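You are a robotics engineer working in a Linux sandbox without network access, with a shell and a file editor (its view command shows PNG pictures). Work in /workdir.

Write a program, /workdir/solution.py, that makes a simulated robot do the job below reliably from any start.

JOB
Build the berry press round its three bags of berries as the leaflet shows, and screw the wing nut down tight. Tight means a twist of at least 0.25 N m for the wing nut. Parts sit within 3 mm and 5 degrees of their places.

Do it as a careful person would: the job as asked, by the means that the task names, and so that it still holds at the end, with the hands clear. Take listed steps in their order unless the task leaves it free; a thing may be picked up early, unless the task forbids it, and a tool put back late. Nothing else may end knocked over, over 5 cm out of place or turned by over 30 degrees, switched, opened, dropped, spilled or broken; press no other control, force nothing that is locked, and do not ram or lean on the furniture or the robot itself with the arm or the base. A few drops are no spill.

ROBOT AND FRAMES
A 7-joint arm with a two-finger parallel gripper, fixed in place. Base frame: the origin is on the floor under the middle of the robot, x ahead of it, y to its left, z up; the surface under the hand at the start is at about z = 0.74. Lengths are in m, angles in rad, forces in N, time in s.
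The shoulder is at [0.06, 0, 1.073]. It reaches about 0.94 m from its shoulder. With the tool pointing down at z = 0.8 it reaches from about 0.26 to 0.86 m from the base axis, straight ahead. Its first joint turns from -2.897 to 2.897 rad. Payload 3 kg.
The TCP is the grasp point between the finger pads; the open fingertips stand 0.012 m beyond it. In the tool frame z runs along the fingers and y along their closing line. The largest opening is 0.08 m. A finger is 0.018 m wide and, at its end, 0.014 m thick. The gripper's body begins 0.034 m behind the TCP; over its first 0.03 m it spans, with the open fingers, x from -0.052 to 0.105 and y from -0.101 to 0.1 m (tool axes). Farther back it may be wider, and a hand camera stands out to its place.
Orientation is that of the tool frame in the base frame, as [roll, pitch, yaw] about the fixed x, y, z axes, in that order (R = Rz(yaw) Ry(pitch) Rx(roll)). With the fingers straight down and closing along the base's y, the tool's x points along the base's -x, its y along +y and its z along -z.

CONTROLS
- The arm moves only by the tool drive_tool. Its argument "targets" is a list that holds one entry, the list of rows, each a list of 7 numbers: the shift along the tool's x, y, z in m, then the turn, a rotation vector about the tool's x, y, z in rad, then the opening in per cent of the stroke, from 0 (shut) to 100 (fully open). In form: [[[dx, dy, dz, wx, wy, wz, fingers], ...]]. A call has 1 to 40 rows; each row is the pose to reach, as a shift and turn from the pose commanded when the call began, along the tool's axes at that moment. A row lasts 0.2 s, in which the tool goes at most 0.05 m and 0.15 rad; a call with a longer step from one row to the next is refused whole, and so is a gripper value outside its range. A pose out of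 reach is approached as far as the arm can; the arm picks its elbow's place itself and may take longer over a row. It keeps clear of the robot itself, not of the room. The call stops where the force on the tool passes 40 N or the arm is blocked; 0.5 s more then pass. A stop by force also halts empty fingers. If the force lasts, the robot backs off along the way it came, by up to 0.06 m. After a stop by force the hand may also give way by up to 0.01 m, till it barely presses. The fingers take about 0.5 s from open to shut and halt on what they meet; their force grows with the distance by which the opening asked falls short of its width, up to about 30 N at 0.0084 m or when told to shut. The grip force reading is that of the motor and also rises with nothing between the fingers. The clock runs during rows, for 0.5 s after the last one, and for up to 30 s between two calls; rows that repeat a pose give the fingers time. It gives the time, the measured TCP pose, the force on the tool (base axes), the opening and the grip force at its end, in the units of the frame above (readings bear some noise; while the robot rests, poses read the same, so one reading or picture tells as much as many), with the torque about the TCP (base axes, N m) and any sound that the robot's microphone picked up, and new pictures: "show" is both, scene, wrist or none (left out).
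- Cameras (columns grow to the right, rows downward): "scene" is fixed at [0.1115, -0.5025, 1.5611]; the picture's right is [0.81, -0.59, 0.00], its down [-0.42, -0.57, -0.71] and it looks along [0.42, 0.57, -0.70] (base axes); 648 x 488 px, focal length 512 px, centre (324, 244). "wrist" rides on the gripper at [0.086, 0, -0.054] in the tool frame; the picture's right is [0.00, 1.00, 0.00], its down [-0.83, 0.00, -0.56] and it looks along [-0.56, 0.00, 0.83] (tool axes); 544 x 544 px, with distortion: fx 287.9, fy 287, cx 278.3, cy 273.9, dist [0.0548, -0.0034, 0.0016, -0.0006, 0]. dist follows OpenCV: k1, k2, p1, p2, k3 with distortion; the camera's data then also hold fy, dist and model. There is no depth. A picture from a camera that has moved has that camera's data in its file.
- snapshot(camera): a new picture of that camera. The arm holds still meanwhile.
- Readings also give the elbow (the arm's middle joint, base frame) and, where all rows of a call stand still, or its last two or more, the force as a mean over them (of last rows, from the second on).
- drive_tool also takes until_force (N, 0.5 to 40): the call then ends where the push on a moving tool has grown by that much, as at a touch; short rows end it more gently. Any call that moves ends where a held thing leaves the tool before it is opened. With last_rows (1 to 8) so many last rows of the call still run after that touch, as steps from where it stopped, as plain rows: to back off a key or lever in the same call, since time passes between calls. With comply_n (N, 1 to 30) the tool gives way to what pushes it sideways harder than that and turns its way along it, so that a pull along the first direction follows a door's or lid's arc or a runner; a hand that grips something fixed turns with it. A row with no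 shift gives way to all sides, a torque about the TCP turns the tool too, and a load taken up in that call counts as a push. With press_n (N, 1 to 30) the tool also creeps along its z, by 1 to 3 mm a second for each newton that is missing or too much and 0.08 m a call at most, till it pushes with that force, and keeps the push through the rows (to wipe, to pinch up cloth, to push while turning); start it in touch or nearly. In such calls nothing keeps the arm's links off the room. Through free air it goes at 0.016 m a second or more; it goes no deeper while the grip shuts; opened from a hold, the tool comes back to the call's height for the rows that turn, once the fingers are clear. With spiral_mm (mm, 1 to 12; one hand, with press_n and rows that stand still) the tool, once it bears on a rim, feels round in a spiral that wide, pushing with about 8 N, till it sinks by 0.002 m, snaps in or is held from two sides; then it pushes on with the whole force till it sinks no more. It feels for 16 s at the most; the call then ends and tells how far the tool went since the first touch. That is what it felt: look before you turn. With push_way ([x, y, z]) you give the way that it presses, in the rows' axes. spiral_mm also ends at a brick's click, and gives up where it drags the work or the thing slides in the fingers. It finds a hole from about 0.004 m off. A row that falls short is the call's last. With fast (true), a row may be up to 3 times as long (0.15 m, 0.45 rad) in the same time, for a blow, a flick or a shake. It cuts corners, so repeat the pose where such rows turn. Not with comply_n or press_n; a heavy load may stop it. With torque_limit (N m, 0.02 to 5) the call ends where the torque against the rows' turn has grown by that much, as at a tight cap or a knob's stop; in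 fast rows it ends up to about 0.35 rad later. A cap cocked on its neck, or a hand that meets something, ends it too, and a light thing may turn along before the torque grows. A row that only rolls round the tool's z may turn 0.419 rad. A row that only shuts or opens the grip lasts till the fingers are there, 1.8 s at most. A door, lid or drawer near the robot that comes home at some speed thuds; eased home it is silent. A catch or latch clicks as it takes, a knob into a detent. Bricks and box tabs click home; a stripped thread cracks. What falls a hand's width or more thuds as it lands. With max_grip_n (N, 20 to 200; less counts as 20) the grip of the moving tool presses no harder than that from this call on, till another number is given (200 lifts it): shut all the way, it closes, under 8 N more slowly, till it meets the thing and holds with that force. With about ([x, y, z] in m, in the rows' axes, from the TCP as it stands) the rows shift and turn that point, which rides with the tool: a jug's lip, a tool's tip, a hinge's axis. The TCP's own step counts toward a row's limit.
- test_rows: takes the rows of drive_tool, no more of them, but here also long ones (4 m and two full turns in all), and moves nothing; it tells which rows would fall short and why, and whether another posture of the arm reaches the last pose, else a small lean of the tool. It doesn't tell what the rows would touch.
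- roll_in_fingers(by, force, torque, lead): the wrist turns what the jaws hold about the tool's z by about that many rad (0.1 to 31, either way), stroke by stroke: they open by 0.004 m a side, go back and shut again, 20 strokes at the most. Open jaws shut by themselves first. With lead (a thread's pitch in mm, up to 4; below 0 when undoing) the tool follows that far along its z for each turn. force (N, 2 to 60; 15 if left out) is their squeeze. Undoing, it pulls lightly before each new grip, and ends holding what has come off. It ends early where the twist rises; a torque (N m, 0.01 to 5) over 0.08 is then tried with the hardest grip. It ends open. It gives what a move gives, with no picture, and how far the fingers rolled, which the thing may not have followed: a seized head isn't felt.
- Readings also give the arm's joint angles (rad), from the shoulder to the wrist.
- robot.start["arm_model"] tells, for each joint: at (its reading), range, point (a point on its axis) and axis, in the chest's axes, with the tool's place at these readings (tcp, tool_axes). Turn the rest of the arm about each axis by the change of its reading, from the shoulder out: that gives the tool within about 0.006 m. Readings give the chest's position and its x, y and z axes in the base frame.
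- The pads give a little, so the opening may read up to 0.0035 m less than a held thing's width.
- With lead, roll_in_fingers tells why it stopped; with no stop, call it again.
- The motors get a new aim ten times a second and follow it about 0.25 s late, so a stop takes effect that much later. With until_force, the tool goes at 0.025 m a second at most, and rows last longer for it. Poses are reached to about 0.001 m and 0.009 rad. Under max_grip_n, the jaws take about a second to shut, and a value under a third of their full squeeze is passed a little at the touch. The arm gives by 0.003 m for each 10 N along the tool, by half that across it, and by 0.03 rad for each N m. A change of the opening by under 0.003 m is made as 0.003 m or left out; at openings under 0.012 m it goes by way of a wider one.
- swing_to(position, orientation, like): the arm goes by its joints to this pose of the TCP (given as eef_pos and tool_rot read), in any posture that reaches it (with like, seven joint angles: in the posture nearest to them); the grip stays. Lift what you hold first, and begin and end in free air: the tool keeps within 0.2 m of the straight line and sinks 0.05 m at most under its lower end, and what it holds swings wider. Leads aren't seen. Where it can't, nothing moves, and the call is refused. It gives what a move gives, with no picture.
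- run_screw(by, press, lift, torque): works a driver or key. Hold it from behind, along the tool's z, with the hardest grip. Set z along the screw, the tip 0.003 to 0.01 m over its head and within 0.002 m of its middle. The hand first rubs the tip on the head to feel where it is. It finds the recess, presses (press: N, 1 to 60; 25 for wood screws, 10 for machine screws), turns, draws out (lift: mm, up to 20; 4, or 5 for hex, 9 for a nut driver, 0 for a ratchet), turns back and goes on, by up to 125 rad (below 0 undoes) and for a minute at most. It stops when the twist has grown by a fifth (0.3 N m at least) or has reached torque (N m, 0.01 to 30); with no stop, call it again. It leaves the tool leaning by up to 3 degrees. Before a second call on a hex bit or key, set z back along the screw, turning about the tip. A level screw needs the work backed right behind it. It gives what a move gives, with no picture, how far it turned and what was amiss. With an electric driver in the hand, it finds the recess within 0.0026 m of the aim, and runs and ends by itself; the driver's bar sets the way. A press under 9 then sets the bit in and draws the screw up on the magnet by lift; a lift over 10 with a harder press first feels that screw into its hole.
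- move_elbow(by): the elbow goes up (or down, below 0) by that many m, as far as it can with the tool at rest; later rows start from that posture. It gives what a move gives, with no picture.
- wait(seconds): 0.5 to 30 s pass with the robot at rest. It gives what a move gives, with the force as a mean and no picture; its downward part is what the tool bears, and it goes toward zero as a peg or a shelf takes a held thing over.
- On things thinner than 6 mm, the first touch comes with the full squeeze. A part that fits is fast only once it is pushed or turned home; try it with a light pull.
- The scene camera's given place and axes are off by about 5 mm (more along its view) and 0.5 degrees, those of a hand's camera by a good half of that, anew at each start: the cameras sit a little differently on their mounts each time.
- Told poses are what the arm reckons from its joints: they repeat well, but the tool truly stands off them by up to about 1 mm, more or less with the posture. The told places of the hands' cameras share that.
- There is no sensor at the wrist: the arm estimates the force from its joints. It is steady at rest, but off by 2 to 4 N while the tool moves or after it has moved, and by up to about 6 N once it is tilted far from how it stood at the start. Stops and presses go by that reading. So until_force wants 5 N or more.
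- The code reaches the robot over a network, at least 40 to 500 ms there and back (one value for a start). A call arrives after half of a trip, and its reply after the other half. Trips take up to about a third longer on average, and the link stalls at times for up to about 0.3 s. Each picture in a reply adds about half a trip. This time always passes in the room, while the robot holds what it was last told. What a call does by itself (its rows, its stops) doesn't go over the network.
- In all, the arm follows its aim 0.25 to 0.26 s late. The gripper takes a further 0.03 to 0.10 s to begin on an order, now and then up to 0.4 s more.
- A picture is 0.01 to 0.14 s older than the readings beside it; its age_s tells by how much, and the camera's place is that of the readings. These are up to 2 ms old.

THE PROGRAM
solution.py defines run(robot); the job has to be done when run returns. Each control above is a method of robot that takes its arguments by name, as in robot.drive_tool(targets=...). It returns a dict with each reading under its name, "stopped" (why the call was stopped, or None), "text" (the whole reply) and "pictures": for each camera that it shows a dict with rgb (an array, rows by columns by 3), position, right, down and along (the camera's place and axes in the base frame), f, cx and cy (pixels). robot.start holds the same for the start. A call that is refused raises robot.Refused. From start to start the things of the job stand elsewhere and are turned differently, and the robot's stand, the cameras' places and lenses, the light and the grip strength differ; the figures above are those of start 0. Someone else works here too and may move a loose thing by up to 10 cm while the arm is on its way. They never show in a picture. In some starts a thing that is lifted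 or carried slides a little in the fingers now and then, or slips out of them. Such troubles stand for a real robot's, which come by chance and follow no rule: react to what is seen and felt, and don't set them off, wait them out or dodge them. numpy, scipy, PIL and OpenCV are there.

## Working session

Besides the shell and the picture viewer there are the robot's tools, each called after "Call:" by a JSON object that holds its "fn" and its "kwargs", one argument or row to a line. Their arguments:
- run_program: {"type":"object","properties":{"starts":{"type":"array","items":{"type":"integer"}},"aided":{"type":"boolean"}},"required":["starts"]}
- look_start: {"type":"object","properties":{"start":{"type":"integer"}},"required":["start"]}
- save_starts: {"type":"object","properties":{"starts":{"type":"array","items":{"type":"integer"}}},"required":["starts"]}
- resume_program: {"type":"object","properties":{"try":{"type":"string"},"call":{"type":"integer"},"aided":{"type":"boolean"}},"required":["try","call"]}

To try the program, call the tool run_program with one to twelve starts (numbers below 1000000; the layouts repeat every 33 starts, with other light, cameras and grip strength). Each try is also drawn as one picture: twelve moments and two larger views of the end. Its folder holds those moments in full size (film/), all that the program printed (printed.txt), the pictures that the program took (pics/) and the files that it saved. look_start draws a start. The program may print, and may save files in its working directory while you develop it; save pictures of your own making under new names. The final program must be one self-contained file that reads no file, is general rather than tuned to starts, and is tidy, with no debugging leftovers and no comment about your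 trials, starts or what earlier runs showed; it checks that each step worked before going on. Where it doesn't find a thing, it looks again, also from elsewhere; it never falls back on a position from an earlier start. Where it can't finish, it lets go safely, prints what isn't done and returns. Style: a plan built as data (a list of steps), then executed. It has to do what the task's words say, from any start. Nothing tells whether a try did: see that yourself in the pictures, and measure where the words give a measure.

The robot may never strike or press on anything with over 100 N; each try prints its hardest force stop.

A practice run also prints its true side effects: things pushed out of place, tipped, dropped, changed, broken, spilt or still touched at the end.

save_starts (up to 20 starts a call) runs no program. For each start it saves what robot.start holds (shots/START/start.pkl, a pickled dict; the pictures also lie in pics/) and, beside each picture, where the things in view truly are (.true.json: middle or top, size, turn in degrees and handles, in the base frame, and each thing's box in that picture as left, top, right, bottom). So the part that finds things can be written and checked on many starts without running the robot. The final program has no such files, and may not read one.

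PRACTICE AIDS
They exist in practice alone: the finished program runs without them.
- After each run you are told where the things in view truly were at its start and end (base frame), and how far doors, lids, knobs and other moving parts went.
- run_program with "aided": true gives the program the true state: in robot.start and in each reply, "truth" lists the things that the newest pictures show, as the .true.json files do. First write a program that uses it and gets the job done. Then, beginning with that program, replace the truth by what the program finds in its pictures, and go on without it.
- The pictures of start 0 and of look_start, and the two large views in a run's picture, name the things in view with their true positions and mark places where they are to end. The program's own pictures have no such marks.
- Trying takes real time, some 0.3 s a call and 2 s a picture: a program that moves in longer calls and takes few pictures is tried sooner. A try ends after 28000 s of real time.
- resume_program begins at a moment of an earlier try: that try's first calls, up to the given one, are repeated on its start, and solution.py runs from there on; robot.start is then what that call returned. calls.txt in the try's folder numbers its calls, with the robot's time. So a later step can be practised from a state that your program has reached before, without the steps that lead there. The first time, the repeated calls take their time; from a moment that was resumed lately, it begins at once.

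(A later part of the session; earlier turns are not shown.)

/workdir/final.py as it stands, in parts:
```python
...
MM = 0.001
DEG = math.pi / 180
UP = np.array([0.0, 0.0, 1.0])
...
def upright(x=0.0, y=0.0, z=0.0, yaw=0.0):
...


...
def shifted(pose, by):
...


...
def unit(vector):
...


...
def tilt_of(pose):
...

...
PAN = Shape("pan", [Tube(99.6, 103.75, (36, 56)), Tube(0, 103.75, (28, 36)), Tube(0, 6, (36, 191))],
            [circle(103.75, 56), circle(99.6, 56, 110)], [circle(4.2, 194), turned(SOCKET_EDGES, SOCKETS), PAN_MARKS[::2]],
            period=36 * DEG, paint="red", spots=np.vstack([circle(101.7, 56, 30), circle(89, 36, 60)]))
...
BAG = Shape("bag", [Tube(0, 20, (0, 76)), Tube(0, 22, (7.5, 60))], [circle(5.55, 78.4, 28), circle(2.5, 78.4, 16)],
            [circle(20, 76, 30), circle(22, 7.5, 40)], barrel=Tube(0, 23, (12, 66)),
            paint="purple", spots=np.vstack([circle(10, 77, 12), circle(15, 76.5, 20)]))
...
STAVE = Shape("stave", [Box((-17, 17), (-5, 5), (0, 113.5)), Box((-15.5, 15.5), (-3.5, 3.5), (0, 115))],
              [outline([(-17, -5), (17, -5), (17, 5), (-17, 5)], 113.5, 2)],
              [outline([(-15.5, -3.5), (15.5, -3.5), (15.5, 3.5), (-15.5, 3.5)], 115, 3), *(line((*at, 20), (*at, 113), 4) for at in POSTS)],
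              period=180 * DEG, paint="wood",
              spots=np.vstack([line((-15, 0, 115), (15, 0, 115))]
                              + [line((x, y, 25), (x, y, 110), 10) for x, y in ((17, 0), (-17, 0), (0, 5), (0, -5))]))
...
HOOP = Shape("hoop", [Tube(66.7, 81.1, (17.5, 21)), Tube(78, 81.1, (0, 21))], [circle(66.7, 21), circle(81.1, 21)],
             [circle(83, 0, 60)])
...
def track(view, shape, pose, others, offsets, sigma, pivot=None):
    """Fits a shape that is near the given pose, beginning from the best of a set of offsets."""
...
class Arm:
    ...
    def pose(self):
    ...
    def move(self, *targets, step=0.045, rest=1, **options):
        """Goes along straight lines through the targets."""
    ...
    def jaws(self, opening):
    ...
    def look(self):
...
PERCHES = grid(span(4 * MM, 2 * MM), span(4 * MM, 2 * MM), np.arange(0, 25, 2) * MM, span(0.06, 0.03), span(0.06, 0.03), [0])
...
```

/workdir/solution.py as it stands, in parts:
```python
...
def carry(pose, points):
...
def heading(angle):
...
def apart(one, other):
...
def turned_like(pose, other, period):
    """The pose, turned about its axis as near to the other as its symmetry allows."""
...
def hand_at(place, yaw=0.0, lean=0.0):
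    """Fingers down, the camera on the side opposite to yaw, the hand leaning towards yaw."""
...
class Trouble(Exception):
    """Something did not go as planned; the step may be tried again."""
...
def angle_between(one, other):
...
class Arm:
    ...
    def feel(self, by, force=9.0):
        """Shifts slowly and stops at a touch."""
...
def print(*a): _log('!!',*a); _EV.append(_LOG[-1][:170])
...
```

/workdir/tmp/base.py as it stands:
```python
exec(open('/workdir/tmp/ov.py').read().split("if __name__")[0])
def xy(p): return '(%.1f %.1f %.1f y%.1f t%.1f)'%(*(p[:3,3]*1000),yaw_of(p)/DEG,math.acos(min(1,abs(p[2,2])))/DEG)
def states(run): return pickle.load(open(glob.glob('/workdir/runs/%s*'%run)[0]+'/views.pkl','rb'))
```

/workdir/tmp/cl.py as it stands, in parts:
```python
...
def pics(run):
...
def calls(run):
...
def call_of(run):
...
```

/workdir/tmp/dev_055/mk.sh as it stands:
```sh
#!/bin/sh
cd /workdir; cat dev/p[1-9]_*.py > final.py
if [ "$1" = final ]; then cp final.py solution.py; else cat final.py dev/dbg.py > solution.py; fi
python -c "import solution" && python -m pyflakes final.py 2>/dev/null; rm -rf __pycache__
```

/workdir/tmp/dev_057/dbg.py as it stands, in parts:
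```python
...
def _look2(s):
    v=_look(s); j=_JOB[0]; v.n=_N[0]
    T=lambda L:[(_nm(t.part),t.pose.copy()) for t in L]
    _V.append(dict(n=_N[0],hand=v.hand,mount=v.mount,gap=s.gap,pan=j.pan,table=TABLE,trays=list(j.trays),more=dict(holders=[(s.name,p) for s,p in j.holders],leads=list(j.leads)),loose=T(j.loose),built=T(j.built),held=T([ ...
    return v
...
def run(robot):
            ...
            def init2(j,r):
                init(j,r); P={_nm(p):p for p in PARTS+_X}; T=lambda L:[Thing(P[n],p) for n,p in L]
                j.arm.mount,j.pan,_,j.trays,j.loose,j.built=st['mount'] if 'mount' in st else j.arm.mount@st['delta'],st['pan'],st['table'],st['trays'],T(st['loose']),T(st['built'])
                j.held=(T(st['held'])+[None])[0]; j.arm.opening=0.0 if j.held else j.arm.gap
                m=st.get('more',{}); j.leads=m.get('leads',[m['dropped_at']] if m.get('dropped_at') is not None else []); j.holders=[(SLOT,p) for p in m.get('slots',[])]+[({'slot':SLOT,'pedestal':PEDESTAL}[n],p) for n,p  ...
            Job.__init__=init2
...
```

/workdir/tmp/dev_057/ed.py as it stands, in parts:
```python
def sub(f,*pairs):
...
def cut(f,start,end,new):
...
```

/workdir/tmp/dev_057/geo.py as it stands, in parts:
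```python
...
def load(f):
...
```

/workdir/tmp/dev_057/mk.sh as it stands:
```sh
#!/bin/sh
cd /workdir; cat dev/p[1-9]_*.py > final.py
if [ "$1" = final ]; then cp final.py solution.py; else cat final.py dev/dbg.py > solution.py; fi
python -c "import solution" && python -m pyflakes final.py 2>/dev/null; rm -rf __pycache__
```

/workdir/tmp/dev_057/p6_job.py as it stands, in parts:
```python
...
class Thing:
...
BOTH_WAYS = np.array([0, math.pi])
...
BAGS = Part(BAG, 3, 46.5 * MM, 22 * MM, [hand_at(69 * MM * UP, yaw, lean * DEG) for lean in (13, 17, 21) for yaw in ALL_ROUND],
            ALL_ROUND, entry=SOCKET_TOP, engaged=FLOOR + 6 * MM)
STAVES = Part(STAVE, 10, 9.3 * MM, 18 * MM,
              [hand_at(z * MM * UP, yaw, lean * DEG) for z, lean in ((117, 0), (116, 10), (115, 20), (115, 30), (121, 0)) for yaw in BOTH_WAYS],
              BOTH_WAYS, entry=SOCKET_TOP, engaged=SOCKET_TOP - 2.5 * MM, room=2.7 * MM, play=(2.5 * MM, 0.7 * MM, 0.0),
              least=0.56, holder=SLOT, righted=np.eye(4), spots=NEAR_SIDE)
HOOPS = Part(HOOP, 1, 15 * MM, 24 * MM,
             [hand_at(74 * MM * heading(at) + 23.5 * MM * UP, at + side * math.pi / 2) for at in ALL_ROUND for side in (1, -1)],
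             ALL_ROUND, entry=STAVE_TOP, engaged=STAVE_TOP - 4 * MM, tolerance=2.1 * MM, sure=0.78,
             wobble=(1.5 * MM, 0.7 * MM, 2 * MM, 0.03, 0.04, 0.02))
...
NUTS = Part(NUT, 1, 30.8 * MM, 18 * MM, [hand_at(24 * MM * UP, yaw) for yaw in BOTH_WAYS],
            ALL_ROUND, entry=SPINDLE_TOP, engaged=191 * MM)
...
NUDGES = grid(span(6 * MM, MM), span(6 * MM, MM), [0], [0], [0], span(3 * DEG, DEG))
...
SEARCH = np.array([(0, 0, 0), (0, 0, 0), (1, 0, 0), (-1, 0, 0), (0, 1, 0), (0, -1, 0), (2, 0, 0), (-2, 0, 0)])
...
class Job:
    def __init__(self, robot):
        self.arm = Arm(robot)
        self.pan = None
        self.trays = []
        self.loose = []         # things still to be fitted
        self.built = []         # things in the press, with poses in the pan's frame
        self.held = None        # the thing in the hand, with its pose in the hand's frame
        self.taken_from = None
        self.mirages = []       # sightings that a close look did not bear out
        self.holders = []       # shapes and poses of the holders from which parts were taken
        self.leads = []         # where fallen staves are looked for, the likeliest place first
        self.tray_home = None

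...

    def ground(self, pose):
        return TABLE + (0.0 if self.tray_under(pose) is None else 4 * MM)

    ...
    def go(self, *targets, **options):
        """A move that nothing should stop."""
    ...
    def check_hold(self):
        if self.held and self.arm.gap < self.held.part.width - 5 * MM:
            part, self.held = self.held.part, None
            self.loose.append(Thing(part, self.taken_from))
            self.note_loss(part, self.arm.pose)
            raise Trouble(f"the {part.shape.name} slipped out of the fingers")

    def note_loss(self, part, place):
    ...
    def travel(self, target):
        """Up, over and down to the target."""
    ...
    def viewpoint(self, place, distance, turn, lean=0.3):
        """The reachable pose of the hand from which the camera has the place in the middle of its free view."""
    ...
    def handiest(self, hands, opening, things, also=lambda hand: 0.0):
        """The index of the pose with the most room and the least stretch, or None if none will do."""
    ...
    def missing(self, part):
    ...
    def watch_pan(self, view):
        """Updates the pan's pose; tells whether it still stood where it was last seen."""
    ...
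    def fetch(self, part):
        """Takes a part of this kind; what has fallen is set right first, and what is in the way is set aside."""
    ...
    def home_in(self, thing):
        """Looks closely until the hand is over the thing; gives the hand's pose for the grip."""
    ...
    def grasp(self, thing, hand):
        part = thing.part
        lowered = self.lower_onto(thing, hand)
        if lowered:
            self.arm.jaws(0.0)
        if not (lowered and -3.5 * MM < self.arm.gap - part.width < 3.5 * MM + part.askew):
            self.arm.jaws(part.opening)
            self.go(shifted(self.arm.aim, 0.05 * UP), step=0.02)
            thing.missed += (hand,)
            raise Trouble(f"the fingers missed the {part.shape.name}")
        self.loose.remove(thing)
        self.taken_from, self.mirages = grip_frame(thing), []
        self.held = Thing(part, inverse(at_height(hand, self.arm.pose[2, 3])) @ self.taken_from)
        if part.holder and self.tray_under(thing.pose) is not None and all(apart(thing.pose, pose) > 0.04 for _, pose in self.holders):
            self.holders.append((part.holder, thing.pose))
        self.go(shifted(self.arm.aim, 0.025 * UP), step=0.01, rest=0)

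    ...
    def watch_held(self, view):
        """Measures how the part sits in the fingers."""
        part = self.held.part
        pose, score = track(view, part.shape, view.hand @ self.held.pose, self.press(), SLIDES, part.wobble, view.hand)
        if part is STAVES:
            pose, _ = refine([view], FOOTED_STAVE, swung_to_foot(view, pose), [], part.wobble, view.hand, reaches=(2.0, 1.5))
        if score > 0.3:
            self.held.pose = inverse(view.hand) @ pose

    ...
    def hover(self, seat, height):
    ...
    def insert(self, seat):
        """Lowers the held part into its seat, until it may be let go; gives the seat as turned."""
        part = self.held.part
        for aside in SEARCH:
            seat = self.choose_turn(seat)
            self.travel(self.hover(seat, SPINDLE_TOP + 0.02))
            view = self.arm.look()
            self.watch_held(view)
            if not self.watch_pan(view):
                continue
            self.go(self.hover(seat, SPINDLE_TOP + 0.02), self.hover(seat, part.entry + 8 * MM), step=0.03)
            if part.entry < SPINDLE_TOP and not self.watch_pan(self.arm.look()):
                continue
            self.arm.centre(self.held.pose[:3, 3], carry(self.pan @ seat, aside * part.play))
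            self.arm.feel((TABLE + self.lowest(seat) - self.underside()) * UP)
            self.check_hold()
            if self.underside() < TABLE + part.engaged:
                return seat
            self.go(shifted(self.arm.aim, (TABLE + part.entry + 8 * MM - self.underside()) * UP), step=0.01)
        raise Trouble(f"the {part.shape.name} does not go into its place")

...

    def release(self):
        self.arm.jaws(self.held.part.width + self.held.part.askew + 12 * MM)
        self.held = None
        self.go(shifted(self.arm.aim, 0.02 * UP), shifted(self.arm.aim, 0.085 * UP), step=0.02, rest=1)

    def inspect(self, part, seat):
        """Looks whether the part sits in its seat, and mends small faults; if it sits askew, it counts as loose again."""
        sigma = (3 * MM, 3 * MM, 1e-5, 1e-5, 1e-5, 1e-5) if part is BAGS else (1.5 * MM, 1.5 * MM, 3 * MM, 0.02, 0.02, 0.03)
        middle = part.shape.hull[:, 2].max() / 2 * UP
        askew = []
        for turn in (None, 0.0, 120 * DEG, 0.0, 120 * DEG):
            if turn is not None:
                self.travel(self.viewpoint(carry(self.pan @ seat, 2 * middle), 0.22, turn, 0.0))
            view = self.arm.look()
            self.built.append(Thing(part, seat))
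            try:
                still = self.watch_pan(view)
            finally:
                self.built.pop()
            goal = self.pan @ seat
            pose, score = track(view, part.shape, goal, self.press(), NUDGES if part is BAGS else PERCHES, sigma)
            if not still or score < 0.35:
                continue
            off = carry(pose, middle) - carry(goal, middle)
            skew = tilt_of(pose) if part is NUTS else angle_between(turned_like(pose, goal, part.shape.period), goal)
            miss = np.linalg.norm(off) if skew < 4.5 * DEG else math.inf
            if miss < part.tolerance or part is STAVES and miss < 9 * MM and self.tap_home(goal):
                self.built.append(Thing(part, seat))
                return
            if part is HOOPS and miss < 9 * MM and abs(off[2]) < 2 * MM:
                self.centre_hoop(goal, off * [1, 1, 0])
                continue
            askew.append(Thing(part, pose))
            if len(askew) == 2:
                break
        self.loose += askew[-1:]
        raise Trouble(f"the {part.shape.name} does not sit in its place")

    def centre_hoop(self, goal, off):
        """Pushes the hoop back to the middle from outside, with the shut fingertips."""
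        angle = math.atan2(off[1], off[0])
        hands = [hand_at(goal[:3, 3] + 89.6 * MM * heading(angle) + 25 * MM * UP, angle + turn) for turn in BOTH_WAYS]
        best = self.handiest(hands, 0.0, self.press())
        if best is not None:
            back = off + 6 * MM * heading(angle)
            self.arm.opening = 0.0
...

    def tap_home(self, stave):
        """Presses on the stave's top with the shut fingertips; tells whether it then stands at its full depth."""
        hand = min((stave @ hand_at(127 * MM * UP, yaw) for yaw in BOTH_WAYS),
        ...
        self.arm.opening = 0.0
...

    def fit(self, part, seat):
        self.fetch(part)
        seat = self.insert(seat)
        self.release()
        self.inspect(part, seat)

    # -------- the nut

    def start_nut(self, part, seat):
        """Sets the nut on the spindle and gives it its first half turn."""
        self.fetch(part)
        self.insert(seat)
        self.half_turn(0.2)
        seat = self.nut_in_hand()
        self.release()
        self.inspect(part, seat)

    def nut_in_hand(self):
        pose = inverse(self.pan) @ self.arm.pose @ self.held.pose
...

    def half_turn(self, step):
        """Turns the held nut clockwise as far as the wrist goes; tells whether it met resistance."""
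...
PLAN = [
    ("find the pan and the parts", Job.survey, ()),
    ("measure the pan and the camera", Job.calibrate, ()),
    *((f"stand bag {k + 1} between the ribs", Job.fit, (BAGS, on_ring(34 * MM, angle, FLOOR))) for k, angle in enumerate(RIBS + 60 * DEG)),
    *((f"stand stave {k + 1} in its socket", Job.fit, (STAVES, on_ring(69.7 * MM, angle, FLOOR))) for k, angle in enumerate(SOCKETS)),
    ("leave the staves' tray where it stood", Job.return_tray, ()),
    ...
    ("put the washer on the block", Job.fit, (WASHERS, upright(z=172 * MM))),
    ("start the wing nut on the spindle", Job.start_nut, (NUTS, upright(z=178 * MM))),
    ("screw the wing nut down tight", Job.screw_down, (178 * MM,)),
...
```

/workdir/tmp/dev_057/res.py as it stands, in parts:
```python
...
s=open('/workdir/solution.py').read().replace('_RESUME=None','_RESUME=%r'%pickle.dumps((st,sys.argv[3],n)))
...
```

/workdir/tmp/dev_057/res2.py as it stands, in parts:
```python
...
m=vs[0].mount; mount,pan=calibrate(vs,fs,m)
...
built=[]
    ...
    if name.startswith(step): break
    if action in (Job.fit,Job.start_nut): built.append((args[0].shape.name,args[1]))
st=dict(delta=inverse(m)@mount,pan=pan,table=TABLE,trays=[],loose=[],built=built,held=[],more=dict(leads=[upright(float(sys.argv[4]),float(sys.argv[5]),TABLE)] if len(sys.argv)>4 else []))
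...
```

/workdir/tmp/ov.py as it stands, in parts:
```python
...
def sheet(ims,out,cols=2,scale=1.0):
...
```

```bash
cd /workdir && export OMP_NUM_THREADS=1 && cat dev/res.py; cat > tmp/exp1.py <<'E'

def run(robot):
    import pickle
    st=pickle.loads(ST)
    robot.start={**robot.wait(seconds=0.5),'pictures':robot.snapshot(camera='wrist')['pictures']} if False else robot.start
    class R:
        def __init__(s): s.start={**robot.wait(seconds=0.5),'pictures':robot.snapshot(camera='wrist')['pictures']}; s.Refused=robot.Refused
        def __getattr__(s,k): return getattr(robot,k)
    arm=Arm(R()); arm.mount=st['mount']; pan=st['pan']
    press=[(PAN,pan)]+[({'bag':BAG,'stave':STAVE}[n],pan@p) for n,p in st['built']]
    goal=pan@upright(z=0.1335); r=unit((arm.pose[:3,3]-pan[:3,3])*[1,1,0]); t=np.cross(UP,r)
    def show(tag):
        v=arm.look(); best=max((track(v,HOOP,shifted(goal,d*r),press,PERCHES,(1.5*MM,1.5*MM,3*MM,0.02,0.02,0.03)) for d in (0,0.005)),key=lambda f:f[1])
        o=(best[0][:3,3]-goal[:3,3])*1000
        print(tag,'gap %.1f'%(arm.gap*1000),'F',arm.reading['wrist_force'],'rad %.1f tan %.1f z %.1f tilt %.1f s %.2f'%(o@r,o@t,o[2],tilt_of(best[0])/DEG,best[1]))
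    show('held')
    for g in GAPS:
        arm.jaws(g*MM); show('open')
    arm.move(shifted(arm.aim,0.02*UP),step=0.02); show('up20')
    arm.move(shifted(arm.aim,0.065*UP),step=0.02); show('up85')
E
cat > tmp/mkexp.py <<'E'
import sys,pickle,glob
run,n,f,extra=sys.argv[1],int(sys.argv[2]),sys.argv[3],sys.argv[4]
S=[s for s in pickle.load(open(glob.glob('/workdir/runs/%s*'%run)[0]+'/views.pkl','rb')) if s['n']<=n][-1]; S.pop('truth',None)
open('/workdir/solution.py','w').write(open('/workdir/final.py').read()+'\nST=%r\n%s\n'%(pickle.dumps(S),extra)+open(f).read())
E
python tmp/mkexp.py 040_start130 278 tmp/exp1.py "GAPS=(17.5,21,27)"
```

```text
# usage: res.py run view_n step_prefix  -> solution.py resumes with the state saved at that view
import sys,pickle,glob,subprocess
subprocess.run(['/workdir/dev/mk.sh'])
d=glob.glob('/workdir/runs/%s*'%sys.argv[1])[0]; n=int(sys.argv[2])
V=pickle.load(open(d+'/views.pkl','rb')); st=[v for v in V if v['n']<=n][-1]; st.pop('truth',None)
s=open('/workdir/solution.py').read().replace('_RESUME=None','_RESUME=%r'%pickle.dumps((st,sys.argv[3],n)))
open('/workdir/solution.py','w').write(s); print(d,'state of view',st['n'],'held',[h[0] for h in st['held']],'built',len(st['built']),'loose',len(st['loose']))
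```

Call:
{"fn": "resume_program", "kwargs": {
  "try": "040_start130",
  "call": 278
}}

```text
start 130: the program ran to its end; ended at 573 s after 13 calls; force stops 0; side effects: none; picture: runs/059_start130/film.png
truly, at the start (base frame, m): berry press pan middle [0.594, 0.152, 0.837], turned -91.0 degrees; muslin berry bag middle [0.704, 0.54, 0.783], turned -94.0 degrees; muslin berry bag middle [0.698, 0.451, 0.783], turned -94.0 degrees; muslin berry bag middle [0.691, 0.361, 0.783], turned -94.0 degrees; press stave middle [0.525, 0.563, 0.801], turned -94.0 degrees; press stave middle [0.522, 0.513, 0.801], turned -94.0 degrees; press stave middle [0.518, 0.463, 0.801], turned -94.0 degrees; press stave middle [0.515, 0.414, 0.801], turned -94.0 degrees; press stave middle [0.511, 0.364, 0.801], turned -94.0 degrees; press stave middle [0.61, 0.557, 0.801], turned -94.0 degrees; press stave middle [0.606, 0.507, 0.801], turned -94.0 degrees; press stave middle [0.603, 0.457, 0.801], turned -94.0 degrees; press stave middle [0.599, 0.408, 0.801], turned -94.0 degrees; press stave middle [0.596, 0.358, 0.801], turned -94.0 degrees; basket hoop middle [0.621, -0.095, 0.754], turned -87.0 degrees; pressing board middle [0.46, -0.087, 0.758], turned -87.0 degrees
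truly, at the end (base frame, m): berry press pan middle [0.594, 0.152, 0.837], turned -91.0 degrees; muslin berry bag middle [0.591, 0.121, 0.815], turned -35.0 degrees; muslin berry bag middle [0.644, 0.152, 0.815], turned 155.0 degrees; muslin berry bag middle [0.592, 0.183, 0.815], turned -34.0 degrees; press stave middle [0.631, 0.218, 0.833], turned -109.0 degrees; press stave middle [0.679, 0.151, 0.833], turned -1.0 degrees; press stave middle [0.63, 0.086, 0.833], turned 107.0 degrees; press stave middle [0.553, 0.113, 0.834], turned -145.0 degrees; press stave middle [0.539, 0.153, 0.833], turned 179.0 degrees; press stave middle [0.553, 0.194, 0.834], turned 144.0 degrees; press stave middle [0.588, 0.217, 0.834], turned -73.0 degrees; press stave middle [0.666, 0.192, 0.833], turned -145.0 degrees; press stave middle [0.663, 0.112, 0.834], turned -37.0 degrees; press stave middle [0.586, 0.086, 0.833], turned -109.0 degrees; basket hoop middle [0.61, 0.151, 0.884], turned -87.0 degrees; pressing board middle [0.46, -0.087, 0.758], turned -87.0 degrees
held gap 13.7 F [1.5, -0.1, 3.7] rad 0.1 tan -0.2 z 5.3 tilt 0.0 s 0.83
open gap 17.6 F [1.6, 0.3, 1.0] rad 2.0 tan -0.0 z -0.3 tilt 0.1 s 0.85
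open gap 20.6 F [1.4, 0.2, 0.6] rad 1.9 tan -0.1 z -0.3 tilt 0.1 s 0.86
open gap 26.7 F [1.6, 0.4, 0.2] rad 1.9 tan 0.0 z -0.4 tilt 0.1 s 0.85
up20 gap 26.7 F [1.8, 1.7, -0.9] rad 1.9 tan 0.2 z -0.3 tilt 0.1 s 0.87
up85 gap 26.7 F [1.8, 0.2, -1.8] rad 2.0 tan -0.2 z -0.3 tilt 0.3 s 0.90
```

```bash
cd /workdir && export OMP_NUM_THREADS=1; grep -H "passed its limit" runs/0[3-5]*/log.txt | grep -v "058_start156\|!!" | sed 's/runs.//; s/log.txt//; s/the force on the tool passed its//; s/(the readings.*//' | cut -c1-190 | tail -20; python -c "
exec(open('tmp/cl.py').read())
for R in ('057_start150','057_start151'):
    c=call_of(R); C=calls(R); T={a:b for a,b,_ in C}
    print(R,[(p,k,T[k]) for p,k in c.items()][-34:-14])
"
```

```text
034_start107/:[93 284s]   stop {'until_force': 7} [0.3694, 0.1395, 0.768] F [-0.1, -1.0, -0.9] T [0.17, 0.12, 0.02] gap 0.0559 stopped in row 6:  limit at 40 N 
040_start130/:[523 1310s]   stop {} [0.8166, 0.0222, 0.8944] F [0.8, 2.2, -0.1] T [-0.23, 0.04, -0.08] gap 0.058 stopped in row 5:  limit at 40 N 
055_start12/:[365 798s]   stop {} [0.6488, 0.2446, 0.8744] F [1.2, -2.8, -1.2] T [0.38, 0.19, 0.06] gap 0.045 stopped in row 7:  limit at 164 N 
055_start12/:[408 1010s]   stop {} [0.6516, 0.2449, 0.8829] F [0.8, -1.8, 1.0] T [0.33, 0.06, 0.14] gap 0.045 stopped in row 20:  limit at 71 N 
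055_start12/:[449 1224s]   stop {} [0.6507, 0.2431, 0.8796] F [0.2, -3.9, 0.2] T [0.44, 0.07, 0.14] gap 0.045 stopped in row 25:  limit at 73 N 
055_start4/:[107 251s]   stop {} [0.6399, 0.1454, 0.8962] F [0.4, -1.1, 1.3] T [0.05, -0.04, 0.01] gap 0.0464 stopped in row 9:  limit at 45 N 
055_start4/:[110 256s]   stop {} [0.6412, 0.1451, 0.8934] F [0.0, -0.9, 1.4] T [0.05, -0.04, -0.12] gap 0.0472 stopped in row 9:  limit at 46 N 
055_start4/:[113 262s]   stop {} [0.6341, 0.1464, 0.8934] F [-1.0, -1.3, 2.3] T [0.3, -0.07, -0.04] gap 0.0468 stopped in row 9:  limit at 40 N 
055_start4/:[116 266s]   stop {} [0.6341, 0.1454, 0.8926] F [-0.2, 0.6, 0.8] T [0.14, -0.15, -0.02] gap 0.0468 stopped in row 9:  limit at 43 N 
055_start4/:[119 272s]   stop {} [0.6371, 0.1447, 0.8879] F [1.3, -0.7, -2.7] T [0.16, 0.14, 0.03] gap 0.0476 stopped in row 9:  limit at 57 N 
055_start4/:[122 277s]   stop {} [0.6368, 0.1413, 0.8837] F [-0.5, -1.6, 2.2] T [0.18, -0.11, -0.17] gap 0.0472 stopped in row 9:  limit at 48 N 
055_start4/:[125 282s]   stop {} [0.6379, 0.1451, 0.8814] F [-1.1, -0.6, -1.1] T [0.1, -0.16, -0.02] gap 0.0484 stopped in row 9:  limit at 48 N 
055_start4/:[128 288s]   stop {} [0.6427, 0.1469, 0.8798] F [0.8, -0.9, 5.4] T [0.02, 0.03, 0.1] gap 0.0472 stopped in row 10:  limit at 47 N 
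055_start4/:[131 293s]   stop {} [0.6394, 0.1459, 0.878] F [0.1, -1.7, 4.0] T [0.11, 0.1, 0.02] gap 0.0464 stopped in row 9:  limit at 48 N 
057_start150 [(328, 286, 572.3), (335, 292, 584.3), (343, 300, 603.5), (345, 302, 609.0), (347, 304, 612.3), (354, 310, 625.3), (362, 318, 642.2), (364, 320, 647.9), (367, 322, 651.4), (373, 328, 663.8), (381, 336, 677.4), (383, 338, 682.6), (386, 340, 685.7), (393, 347, 698.2), (395, 349, 701.4), (397, 351, 704.5), (399, 353, 710.2), (401, 355, 714.8), (403, 357, 718.1), (410, 363, 734.5)]
057_start151 [(381, 336, 666.5), (383, 338, 671.8), (385, 340, 674.6), (395, 349, 692.1), (400, 354, 703.7), (402, 356, 709.3), (404, 358, 712.4), (412, 365, 724.5), (414, 367, 727.5), (420, 373, 739.5), (425, 378, 748.2), (427, 380, 753.3), (430, 382, 756.1), (437, 389, 768.1), (439, 391, 771.1), (441, 393, 774.5), (443, 395, 780.0), (445, 397, 784.7), (447, 399, 787.6), (456, 407, 802.8)]
```

```bash
cd /workdir && export OMP_NUM_THREADS=1 && python -c "
exec(open('tmp/cl.py').read())
ims=[]
for R,ns in (('057_start150',(383,386,393,395,397,399,401,403)),('057_start151',(427,430,437,439,441,443,445,447))):
    for n in ns:
        im=cv2.imread(pics(R)[n]); cv2.putText(im,str(n),(8,30),0,1,(255,0,0),2); ims.append(im)
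sheet(ims,'tmp/o.png',4,0.6)
"; awk '$2>680 && $2<700' runs/057_start150/calls.txt | tr '\n' ';'
```

```text
337 682.3 s drive_tool;338 682.6 s snapshot;339 685.4 s drive_tool;340 685.7 s snapshot;341 688.2 s drive_tool;342 690.6 s drive_tool;343 692.3 s drive_tool;344 693.8 s drive_tool;345 695.3 s drive_tool;346 698.0 s drive_tool;347 698.2 s snapshot;
```

View /workdir/tmp/o.png

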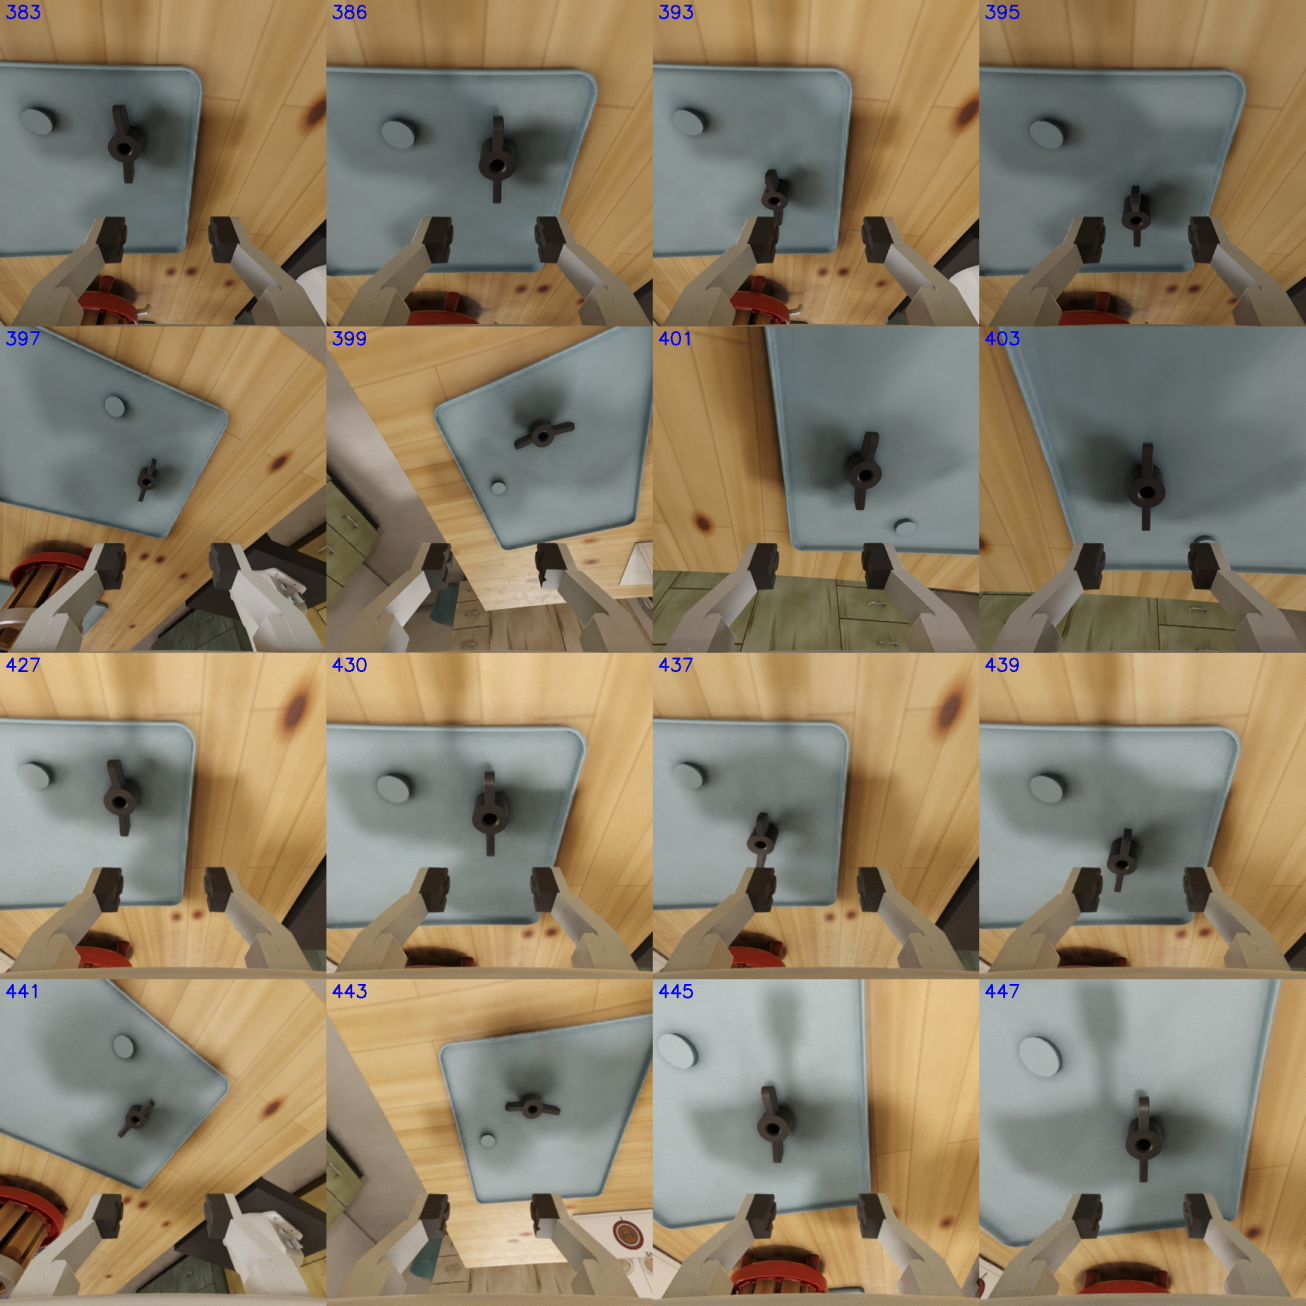

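```bash
cd /workdir && export OMP_NUM_THREADS=1 && cat dev/ed.py && python - <<'E'
import sys; sys.path.insert(0,'dev')
from ed import *
sub('p6_job.py',
('''        self.taken_from = None
        self.mirages''','''        self.taken_from = None
        self.occupied = None    # the seat at which a part was let go or lost, until that part is accounted for
        self.mirages'''),
('''            part, self.held = self.held.part, None
            self.loose.append(Thing(part, self.taken_from))
''','''            part, self.held = self.held.part, None
            near_by = apart(self.arm.pose, self.taken_from) < 0.12 and not self.in_press(self.arm.pose)
            self.loose = self.loose + [Thing(part, self.taken_from)] if near_by else []
'''),
('''    def ground(self, pose):''','''    def in_press(self, pose):
        return apart(pose, self.pan) < 0.12

    def ground(self, pose):'''),
('''        self.loose.remove(thing)
        self.taken_from''','''        self.loose = [other for other in self.loose if other is not thing]
        self.taken_from'''),
('''    def release(self):
        self.arm.jaws(self.held.part.width + self.held.part.askew + 12 * MM)
''','''    def release(self):
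        """Opens only a little at first, since a part may follow one finger until it has dropped into place."""
        self.arm.jaws(self.arm.gap + 3.3 * MM)
        self.arm.jaws(self.held.part.width + self.held.part.askew + 12 * MM)
'''))
cut('p6_job.py','    def inspect(self, part, seat):','    def tap_home(self, stave):','''    def inspect(self, part, seat):
        """Looks whether the part sits in its seat, and mends small faults; if it sits askew, it is taken out again."""
        sigma = (3 * MM, 3 * MM, 1e-5, 1e-5, 1e-5, 1e-5) if part is BAGS else (1.5 * MM, 1.5 * MM, 3 * MM, 0.02, 0.02, 0.03)
        middle = part.shape.hull[:, 2].max() / 2 * UP
        askew, pushed = [], False
        for turn in (None, 0.0, 120 * DEG, 0.0, 120 * DEG):
            if turn is not None:
                self.travel(self.viewpoint(carry(self.pan @ seat, 2 * middle), 0.22, turn, 0.0))
            view = self.arm.look()
            self.built.append(Thing(part, seat))
            try:
                still = self.watch_pan(view)
            finally:
                self.built.pop()
            goal = self.pan @ seat
            pose, score = track(view, part.shape, goal, self.press(), NUDGES if part is BAGS else PERCHES, sigma)
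            if not still or score < 0.35:
                continue
            off = carry(pose, middle) - carry(goal, middle)
            skew = tilt_of(pose) if part is NUTS else angle_between(turned_like(pose, goal, part.shape.period), goal)
            miss = np.linalg.norm(off) if skew < 4.5 * DEG else math.inf
            if miss < part.tolerance or part is STAVES and miss < 9 * MM and self.tap_home(goal):
                self.built.append(Thing(part, seat))
                self.occupied = None
                return
            if part is HOOPS and miss < 9 * MM and abs(off[2]) < 2 * MM:
                self.centre_hoop(goal, off * [1, 1, 0])
                pushed = True
            elif score > part.least:
                askew.append(Thing(part, pose))
            if len(askew) == 2:
                self.grasp(askew[-1], self.home_in(askew[-1]))
                raise Trouble(f"the {part.shape.name} sat askew and was taken out again")
        if not pushed:
            self.occupied = None
            self.note_loss(part, self.pan @ seat)
        raise Trouble(f"the {part.shape.name} does not sit in its place")

    def centre_hoop(self, goal, off):
        """Pushes the hoop back to the middle from outside, with the fingers apart so that it cannot swerve."""
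        angle = math.atan2(off[1], off[0])
        hands = [hand_at(goal[:3, 3] + 86.6 * MM * heading(angle) + 25 * MM * UP, angle + turn) for turn in BOTH_WAYS]
        self.arm.opening = 0.05
        best = self.handiest(hands, self.arm.opening, self.press())
        if best is not None:
            back = off + 6 * MM * heading(angle)
            self.travel(shifted(hands[best], back))
            self.arm.feel(hands[best][:3, 3] - self.arm.pose[:3, 3], 8)
            self.go(shifted(self.arm.aim, back), shifted(self.arm.aim, back + 0.06 * UP), step=0.02)

''')
cut('p6_job.py','    def fit(self, part, seat):','    def nut_in_hand(self):','''    def fit(self, part, seat):
        """Brings a part to its seat, unless one may be there already, and checks it; the nut gets its first half turn."""
        if self.held or self.occupied is None:
            self.fetch(part)
            try:
                seat = self.insert(seat)
            finally:
                self.occupied = seat if self.in_press(self.arm.pose) else None
            if part is NUTS:
                self.half_turn(0.2)
                self.occupied = self.nut_in_hand()
            self.release()
        self.inspect(part, self.occupied)

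    # -------- the nut

''')
sub('p6_job.py',('Job.start_nut','Job.fit'))
E
sed -i 's/action in (Job.fit,Job.start_nut)/action is Job.fit/' dev/res2.py
python - <<'E'
import re
s=open('/workdir/dev/dbg.py').read()
s=s.replace("leads=list(j.leads))","leads=list(j.leads),occupied=j.occupied)").replace("m=st.get('more',{}); ","m=st.get('more',{}); j.occupied=m.get('occupied'); ")
open('/workdir/dev/dbg.py','w').write(s)
E
cat > tmp/setocc.py <<'E'
# setocc.py : marks the first step's seat as occupied in the resumed state
s=open('/workdir/solution.py').read()
s=s.replace("j.occupied=m.get('occupied'); ","j.occupied=PLAN[0][2][1]; ")
open('/workdir/solution.py','w').write(s)
E
python dev/res2.py 057_start157 315 'put the hoop' && python tmp/setocc.py && echo '_STOP="lay the board"' >> solution.py
```

```text
def sub(f,*pairs):
    f='/workdir/dev/'+f; s=open(f).read()
    for a,b in pairs:
        assert s.count(a)==1,(f,a,s.count(a)); s=s.replace(a,b)
    open(f,'w').write(s)
def cut(f,start,end,new):
    f='/workdir/dev/'+f; s=open(f).read(); assert s.count(start)==1,(start,s.count(start)); a=s.index(start); b=s.index(end,a+1) if end else len(s)
    open(f,'w').write(s[:a]+new+s[b:])
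pan (581.2 195.8 740.0 y84.3 t0.0) built 13
```

Call:
{"fn": "resume_program", "kwargs": {
  "try": "057_start157",
  "call": 315
}}

```text
start 157: the program ran to its end; ended at 628 s after 14 calls; force stops 0; side effects: none; picture: runs/060_start157/film.png
truly, at the start (base frame, m): berry press pan middle [0.583, 0.21, 0.837], turned 174.0 degrees; muslin berry bag middle [0.696, 0.601, 0.783], turned -90.0 degrees; muslin berry bag middle [0.695, 0.511, 0.783], turned -90.0 degrees; muslin berry bag middle [0.694, 0.421, 0.783], turned -90.0 degrees; press stave middle [0.516, 0.613, 0.801], turned -90.0 degrees; press stave middle [0.515, 0.563, 0.801], turned -90.0 degrees; press stave middle [0.515, 0.513, 0.801], turned -90.0 degrees; press stave middle [0.515, 0.463, 0.801], turned -90.0 degrees; press stave middle [0.514, 0.413, 0.801], turned -90.0 degrees; press stave middle [0.601, 0.612, 0.801], turned -90.0 degrees; press stave middle [0.6, 0.562, 0.801], turned -90.0 degrees; press stave middle [0.6, 0.512, 0.801], turned -90.0 degrees; press stave middle [0.6, 0.462, 0.801], turned -90.0 degrees; press stave middle [0.599, 0.412, 0.801], turned -90.0 degrees; basket hoop middle [0.644, -0.065, 0.754], turned -87.0 degrees; pressing board middle [0.483, -0.057, 0.758], turned -87.0 degrees
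truly, at the end (base frame, m): berry press pan middle [0.583, 0.21, 0.837], turned 174.0 degrees; muslin berry bag middle [0.554, 0.214, 0.815], turned -124.0 degrees; muslin berry bag middle [0.579, 0.159, 0.815], turned 34.0 degrees; muslin berry bag middle [0.613, 0.209, 0.815], turned -21.0 degrees; press stave middle [0.644, 0.167, 0.834], turned -24.0 degrees; press stave middle [0.574, 0.125, 0.833], turned -96.0 degrees; press stave middle [0.513, 0.18, 0.833], turned -168.0 degrees; press stave middle [0.547, 0.255, 0.833], turned -60.0 degrees; press stave middle [0.589, 0.264, 0.833], turned -96.0 degrees; press stave middle [0.628, 0.247, 0.833], turned -132.0 degrees; press stave middle [0.65, 0.209, 0.834], turned -168.0 degrees; press stave middle [0.617, 0.134, 0.833], turned -60.0 degrees; press stave middle [0.535, 0.143, 0.833], turned -132.0 degrees; press stave middle [0.52, 0.222, 0.834], turned -24.0 degrees; basket hoop middle [0.58, 0.194, 0.884], turned -83.0 degrees; pressing board middle [0.483, -0.057, 0.758], turned -87.0 degrees
[329 628s] !! The press is built and the wing nut is tight.
cpu 1
```

```bash
cd /workdir && export OMP_NUM_THREADS=1 && W=200 tmp/lg.sh 060_start157 300 340; tmp/lg.sh 060_start157 300 340 all; python dev/res.py 040_start130 281 'put the hoop' && python tmp/setocc.py && echo '_STOP="lay the board"' >> solution.py
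```

```text
[316 0s] stop {'seconds': 0.5} [0.5207, 0.2365, 0.9873] F [1.0, -0.4, -0.5] T [0.03, 0.11, 0.04] gap 0.0265 
[317 600s] STEP put the hoop over the staves
[318 600s] track pan 0.73 n 290 [-0.1 0.1 -0. ] [0. 0. 0.4]
[318 600s] track hoop 0.86 n 314 [-3.6 2.8 -0.4] [-0. 0. 0.]
[323 614s] track pan 0.68 n 294 [ 0.4 0.1 -0. ] [ 0. 0. -0.5]
[323 614s] track hoop 0.89 n 335 [-2.4 -0.1 -0.3] [ 0.2 -0.2 -0. ]
[328 626s] track pan 0.67 n 286 [-1.8 -1.7 0. ] [-0. 0. 0.3]
[328 626s] track hoop 0.92 n 336 [-0.7 -0.2 0.2] [-0.1 0.1 -0. ]
[328 626s] STEP let go
[329 628s] !! The press is built and the wing nut is tight.
316 599.5 wait n1 last[0,0,0,0,0,0,0.0] {'seconds': 0.5} -> [520.7,236.5,987.3] rpy[0.6,0.4,53.1] F[1,-0.4,-0.5] T[0.03,0.11,0.04] gap 0.0265 
319 605.4  n21 last[-5.1,25.4,88.6,-0.8,-0.2,-88.9,62.5] -> [504.6,255.9,898.9] rpy[0.1,0.1,141.8] F[0.5,0.5,-0.1] T[-0.1,-0.09,0.11] gap 0.0496 
320 607.0  n5 last[10.7,0.1,0.4,-0,0,-0,62.5] {'until_force': 8} -> [512.8,249.4,898.6] rpy[0.1,0.1,141.9] F[-0.7,1.8,-0.4] T[-0.25,-0.12,-0.02] gap 0.0496 
321 609.0  n7 last[-10.6,-0,-60,0,0,0,62.5] -> [504.8,255.6,958.8] rpy[0.1,0.1,141.8] F[-0.4,0.7,-1.8] T[-0.07,-0.03,-0.12] gap 0.0496 
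322 613.8  n21 last[104.5,-10.8,-91.4,0,0,121.3,62.5] -> [593.6,199.8,1049.6] rpy[-0,0,20.8] F[-0.2,1.4,0.0] T[-0.13,0.03,-0.03] gap 0.0496 
324 617.7  n14 last[102.7,30.5,151.1,0,-0,18.2,62.5] -> [486.9,192.4,898.7] rpy[0.2,-0.1,2.5] F[0.5,-0.5,1.7] T[0.01,0.03,0.2] gap 0.0496 
325 619.1  n4 last[-8.1,-0.4,0.2,-0,-0,0,62.5] {'until_force': 8} -> [494.8,192.1,898.5] rpy[0.2,-0.1,2.5] F[-1,-0.6,0.3] T[-0.05,-0.1,0.19] gap 0.0496 
326 620.9  n6 last[8.5,-0.1,-60,0,0,0,62.5] -> [486.5,191.7,958.6] rpy[0.2,0,2.5] F[0.8,-0.4,-0.8] T[0.13,0,-0.12] gap 0.0496 
327 626.1  n23 last[-86.2,9.3,-91.2,-0,-0.1,-138.2,62.5] -> [572.8,204.6,1049.8] rpy[-0.3,0,140.7] F[0.5,-0.8,-2.1] T[0,0.02,0.05] gap 0.0496 
329 627.7  n2 last[0,0,0,0,0,0,62.5] -> [572.8,204.6,1049.8] rpy[-0.3,0,140.7] F[0.7,-0.7,-2.4] T[0,0.05,0.06] gap 0.0496 
/workdir/runs/040_start130 state of view 281 held [] built 13 loose 4
```

Call:
{"fn": "resume_program", "kwargs": {
  "try": "040_start130",
  "call": 281
}}

```text
start 130: the program ran to its end; ended at 594 s after 14 calls; force stops 0; side effects: none; picture: runs/061_start130/film.png
truly, at the start (base frame, m): berry press pan middle [0.594, 0.152, 0.837], turned -91.0 degrees; muslin berry bag middle [0.704, 0.54, 0.783], turned -94.0 degrees; muslin berry bag middle [0.698, 0.451, 0.783], turned -94.0 degrees; muslin berry bag middle [0.691, 0.361, 0.783], turned -94.0 degrees; press stave middle [0.525, 0.563, 0.801], turned -94.0 degrees; press stave middle [0.522, 0.513, 0.801], turned -94.0 degrees; press stave middle [0.518, 0.463, 0.801], turned -94.0 degrees; press stave middle [0.515, 0.414, 0.801], turned -94.0 degrees; press stave middle [0.511, 0.364, 0.801], turned -94.0 degrees; press stave middle [0.61, 0.557, 0.801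], turned -94.0 degrees; press stave middle [0.606, 0.507, 0.801], turned -94.0 degrees; press stave middle [0.603, 0.457, 0.801], turned -94.0 degrees; press stave middle [0.599, 0.408, 0.801], turned -94.0 degrees; press stave middle [0.596, 0.358, 0.801], turned -94.0 degrees; basket hoop middle [0.621, -0.095, 0.754], turned -87.0 degrees; pressing board middle [0.46, -0.087, 0.758], turned -87.0 degrees
truly, at the end (base frame, m): berry press pan middle [0.594, 0.152, 0.837], turned -91.0 degrees; muslin berry bag middle [0.591, 0.121, 0.815], turned -35.0 degrees; muslin berry bag middle [0.644, 0.152, 0.815], turned 155.0 degrees; muslin berry bag middle [0.592, 0.183, 0.815], turned -34.0 degrees; press stave middle [0.632, 0.218, 0.833], turned -109.0 degrees; press stave middle [0.679, 0.151, 0.833], turned -1.0 degrees; press stave middle [0.63, 0.085, 0.833], turned 107.0 degrees; press stave middle [0.552, 0.112, 0.834], turned -145.0 degrees; press stave middle [0.539, 0.153, 0.834], turned 179.0 degrees; press stave middle [0.553, 0.194, 0.834], turned 143.0 degrees; press stave middle [0.589, 0.217, 0.834], turned -73.0 degrees; press stave middle [0.666, 0.193, 0.833], turned -145.0 degrees; press stave middle [0.663, 0.112, 0.834], turned -37.0 degrees; press stave middle [0.586, 0.086, 0.833], turned -109.0 degrees; basket hoop middle [0.611, 0.152, 0.884], turned -88.0 degrees; pressing board middle [0.46, -0.087, 0.758], turned -87.0 degrees
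[295 594s] !! The press is built and the wing nut is tight.
cpu 1
```

```bash
cd /workdir && export OMP_NUM_THREADS=1 && W=200 tmp/lg.sh 061_start130 200 340 | grep hoop; python dev/res.py 058_start156 50 'stand bag 1' && python tmp/setocc.py && echo '_STOP="stand bag 3"' >> solution.py
```

```text
[283 564s] STEP put the hoop over the staves
[284 564s] track hoop 0.91 n 316 [ 4.7 -4.1 -0.5] [-0. 0.2 0. ]
[289 578s] track hoop 0.95 n 337 [ 2.5 -0.2 -0.3] [-0.2 0.3 -0. ]
[294 592s] track hoop 0.93 n 336 [ 1.9 0.4 -0.6] [-0.2 0.1 -0. ]
/workdir/runs/058_start156 state of view 50 held [] built 0 loose 17
```

Call:
{"fn": "resume_program", "kwargs": {
  "try": "058_start156",
  "call": 50
}}

```text
start 156: the program ran to its end; ended at 214 s after 43 calls; force stops 0; side effects: none; picture: runs/062_start156/film.png
truly, at the start (base frame, m): berry press pan middle [0.606, 0.242, 0.837], turned -171.0 degrees; muslin berry bag middle [0.694, 0.643, 0.783], turned -90.0 degrees; muslin berry bag middle [0.694, 0.553, 0.783], turned -90.0 degrees; muslin berry bag middle [0.695, 0.463, 0.783], turned -90.0 degrees; press stave middle [0.514, 0.653, 0.801], turned -90.0 degrees; press stave middle [0.514, 0.603, 0.801], turned -90.0 degrees; press stave middle [0.514, 0.553, 0.801], turned -90.0 degrees; press stave middle [0.514, 0.503, 0.801], turned -90.0 degrees; press stave middle [0.515, 0.453, 0.801], turned -90.0 degrees; press stave middle [0.599, 0.653, 0.801], turned -90.0 degrees; press stave middle [0.599, 0.603, 0.801], turned -90.0 degrees; press stave middle [0.599, 0.553, 0.801], turned -90.0 degrees; press stave middle [0.599, 0.503, 0.801], turned -90.0 degrees; press stave middle [0.6, 0.453, 0.801], turned -90.0 degrees;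 basket hoop middle [0.644, -0.037, 0.754], turned -94.0 degrees; pressing board middle [0.486, -0.007, 0.758], turned -94.0 degrees
truly, at the end (base frame, m): berry press pan middle [0.606, 0.242, 0.837], turned -171.0 degrees; muslin berry bag middle [0.576, 0.24, 0.815], turned -112.0 degrees; muslin berry bag middle [0.614, 0.194, 0.815], turned 79.0 degrees; muslin berry bag middle [0.618, 0.463, 0.783], turned -90.0 degrees; press stave middle [0.438, 0.654, 0.801], turned -91.0 degrees; press stave middle [0.437, 0.604, 0.801], turned -91.0 degrees; press stave middle [0.436, 0.553, 0.801], turned -90.0 degrees; press stave middle [0.436, 0.503, 0.801], turned -89.0 degrees; press stave middle [0.437, 0.453, 0.801], turned -89.0 degrees; press stave middle [0.523, 0.653, 0.801], turned -91.0 degrees; press stave middle [0.522, 0.603, 0.801], turned -91.0 degrees; press stave middle [0.521, 0.553, 0.801], turned -90.0 degrees; press stave middle [0.521, 0.503, 0.801], turned -90.0 degrees; press stave middle [0.522, 0.453, 0.801], turned -90.0 degrees; basket hoop middle [0.644, -0.037, 0.754], turned -94.0 degrees; pressing board middle [0.486, -0.007, 0.758], turned -94.0 degrees
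[64 160s] !! stand bag 1 between the ribs: the bag sat askew and was taken out again
[93 214s] !! The press is built and the wing nut is tight.
cpu 4
```

```bash
cd /workdir && export OMP_NUM_THREADS=1 && python - <<'E'
import sys; sys.path.insert(0,'dev')
from ed import *
sub('p6_job.py',('86.6 * MM','85.3 * MM'),
('''        part = self.held.part
        for aside in SEARCH:
''','''        part = self.held.part
        wary = {"until_force": 12} if self.leads and self.missing(STAVES) or self.missing(BAGS) else {}     # one may lie in the press
        for aside in SEARCH:
'''),
('self.hover(seat, part.entry + 8 * MM), step=0.03)','self.hover(seat, part.entry + 8 * MM), step=0.03, **wary)'))
sub('p6_job.py',('if self.leads and self.missing(STAVES) or self.missing(BAGS) else {}     # one may lie in the press','if self.missing(STAVES) or self.missing(BAGS) else {}      # a lost one may lie in the press'))
E
dev/mk.sh
```

```text
(no output)
```

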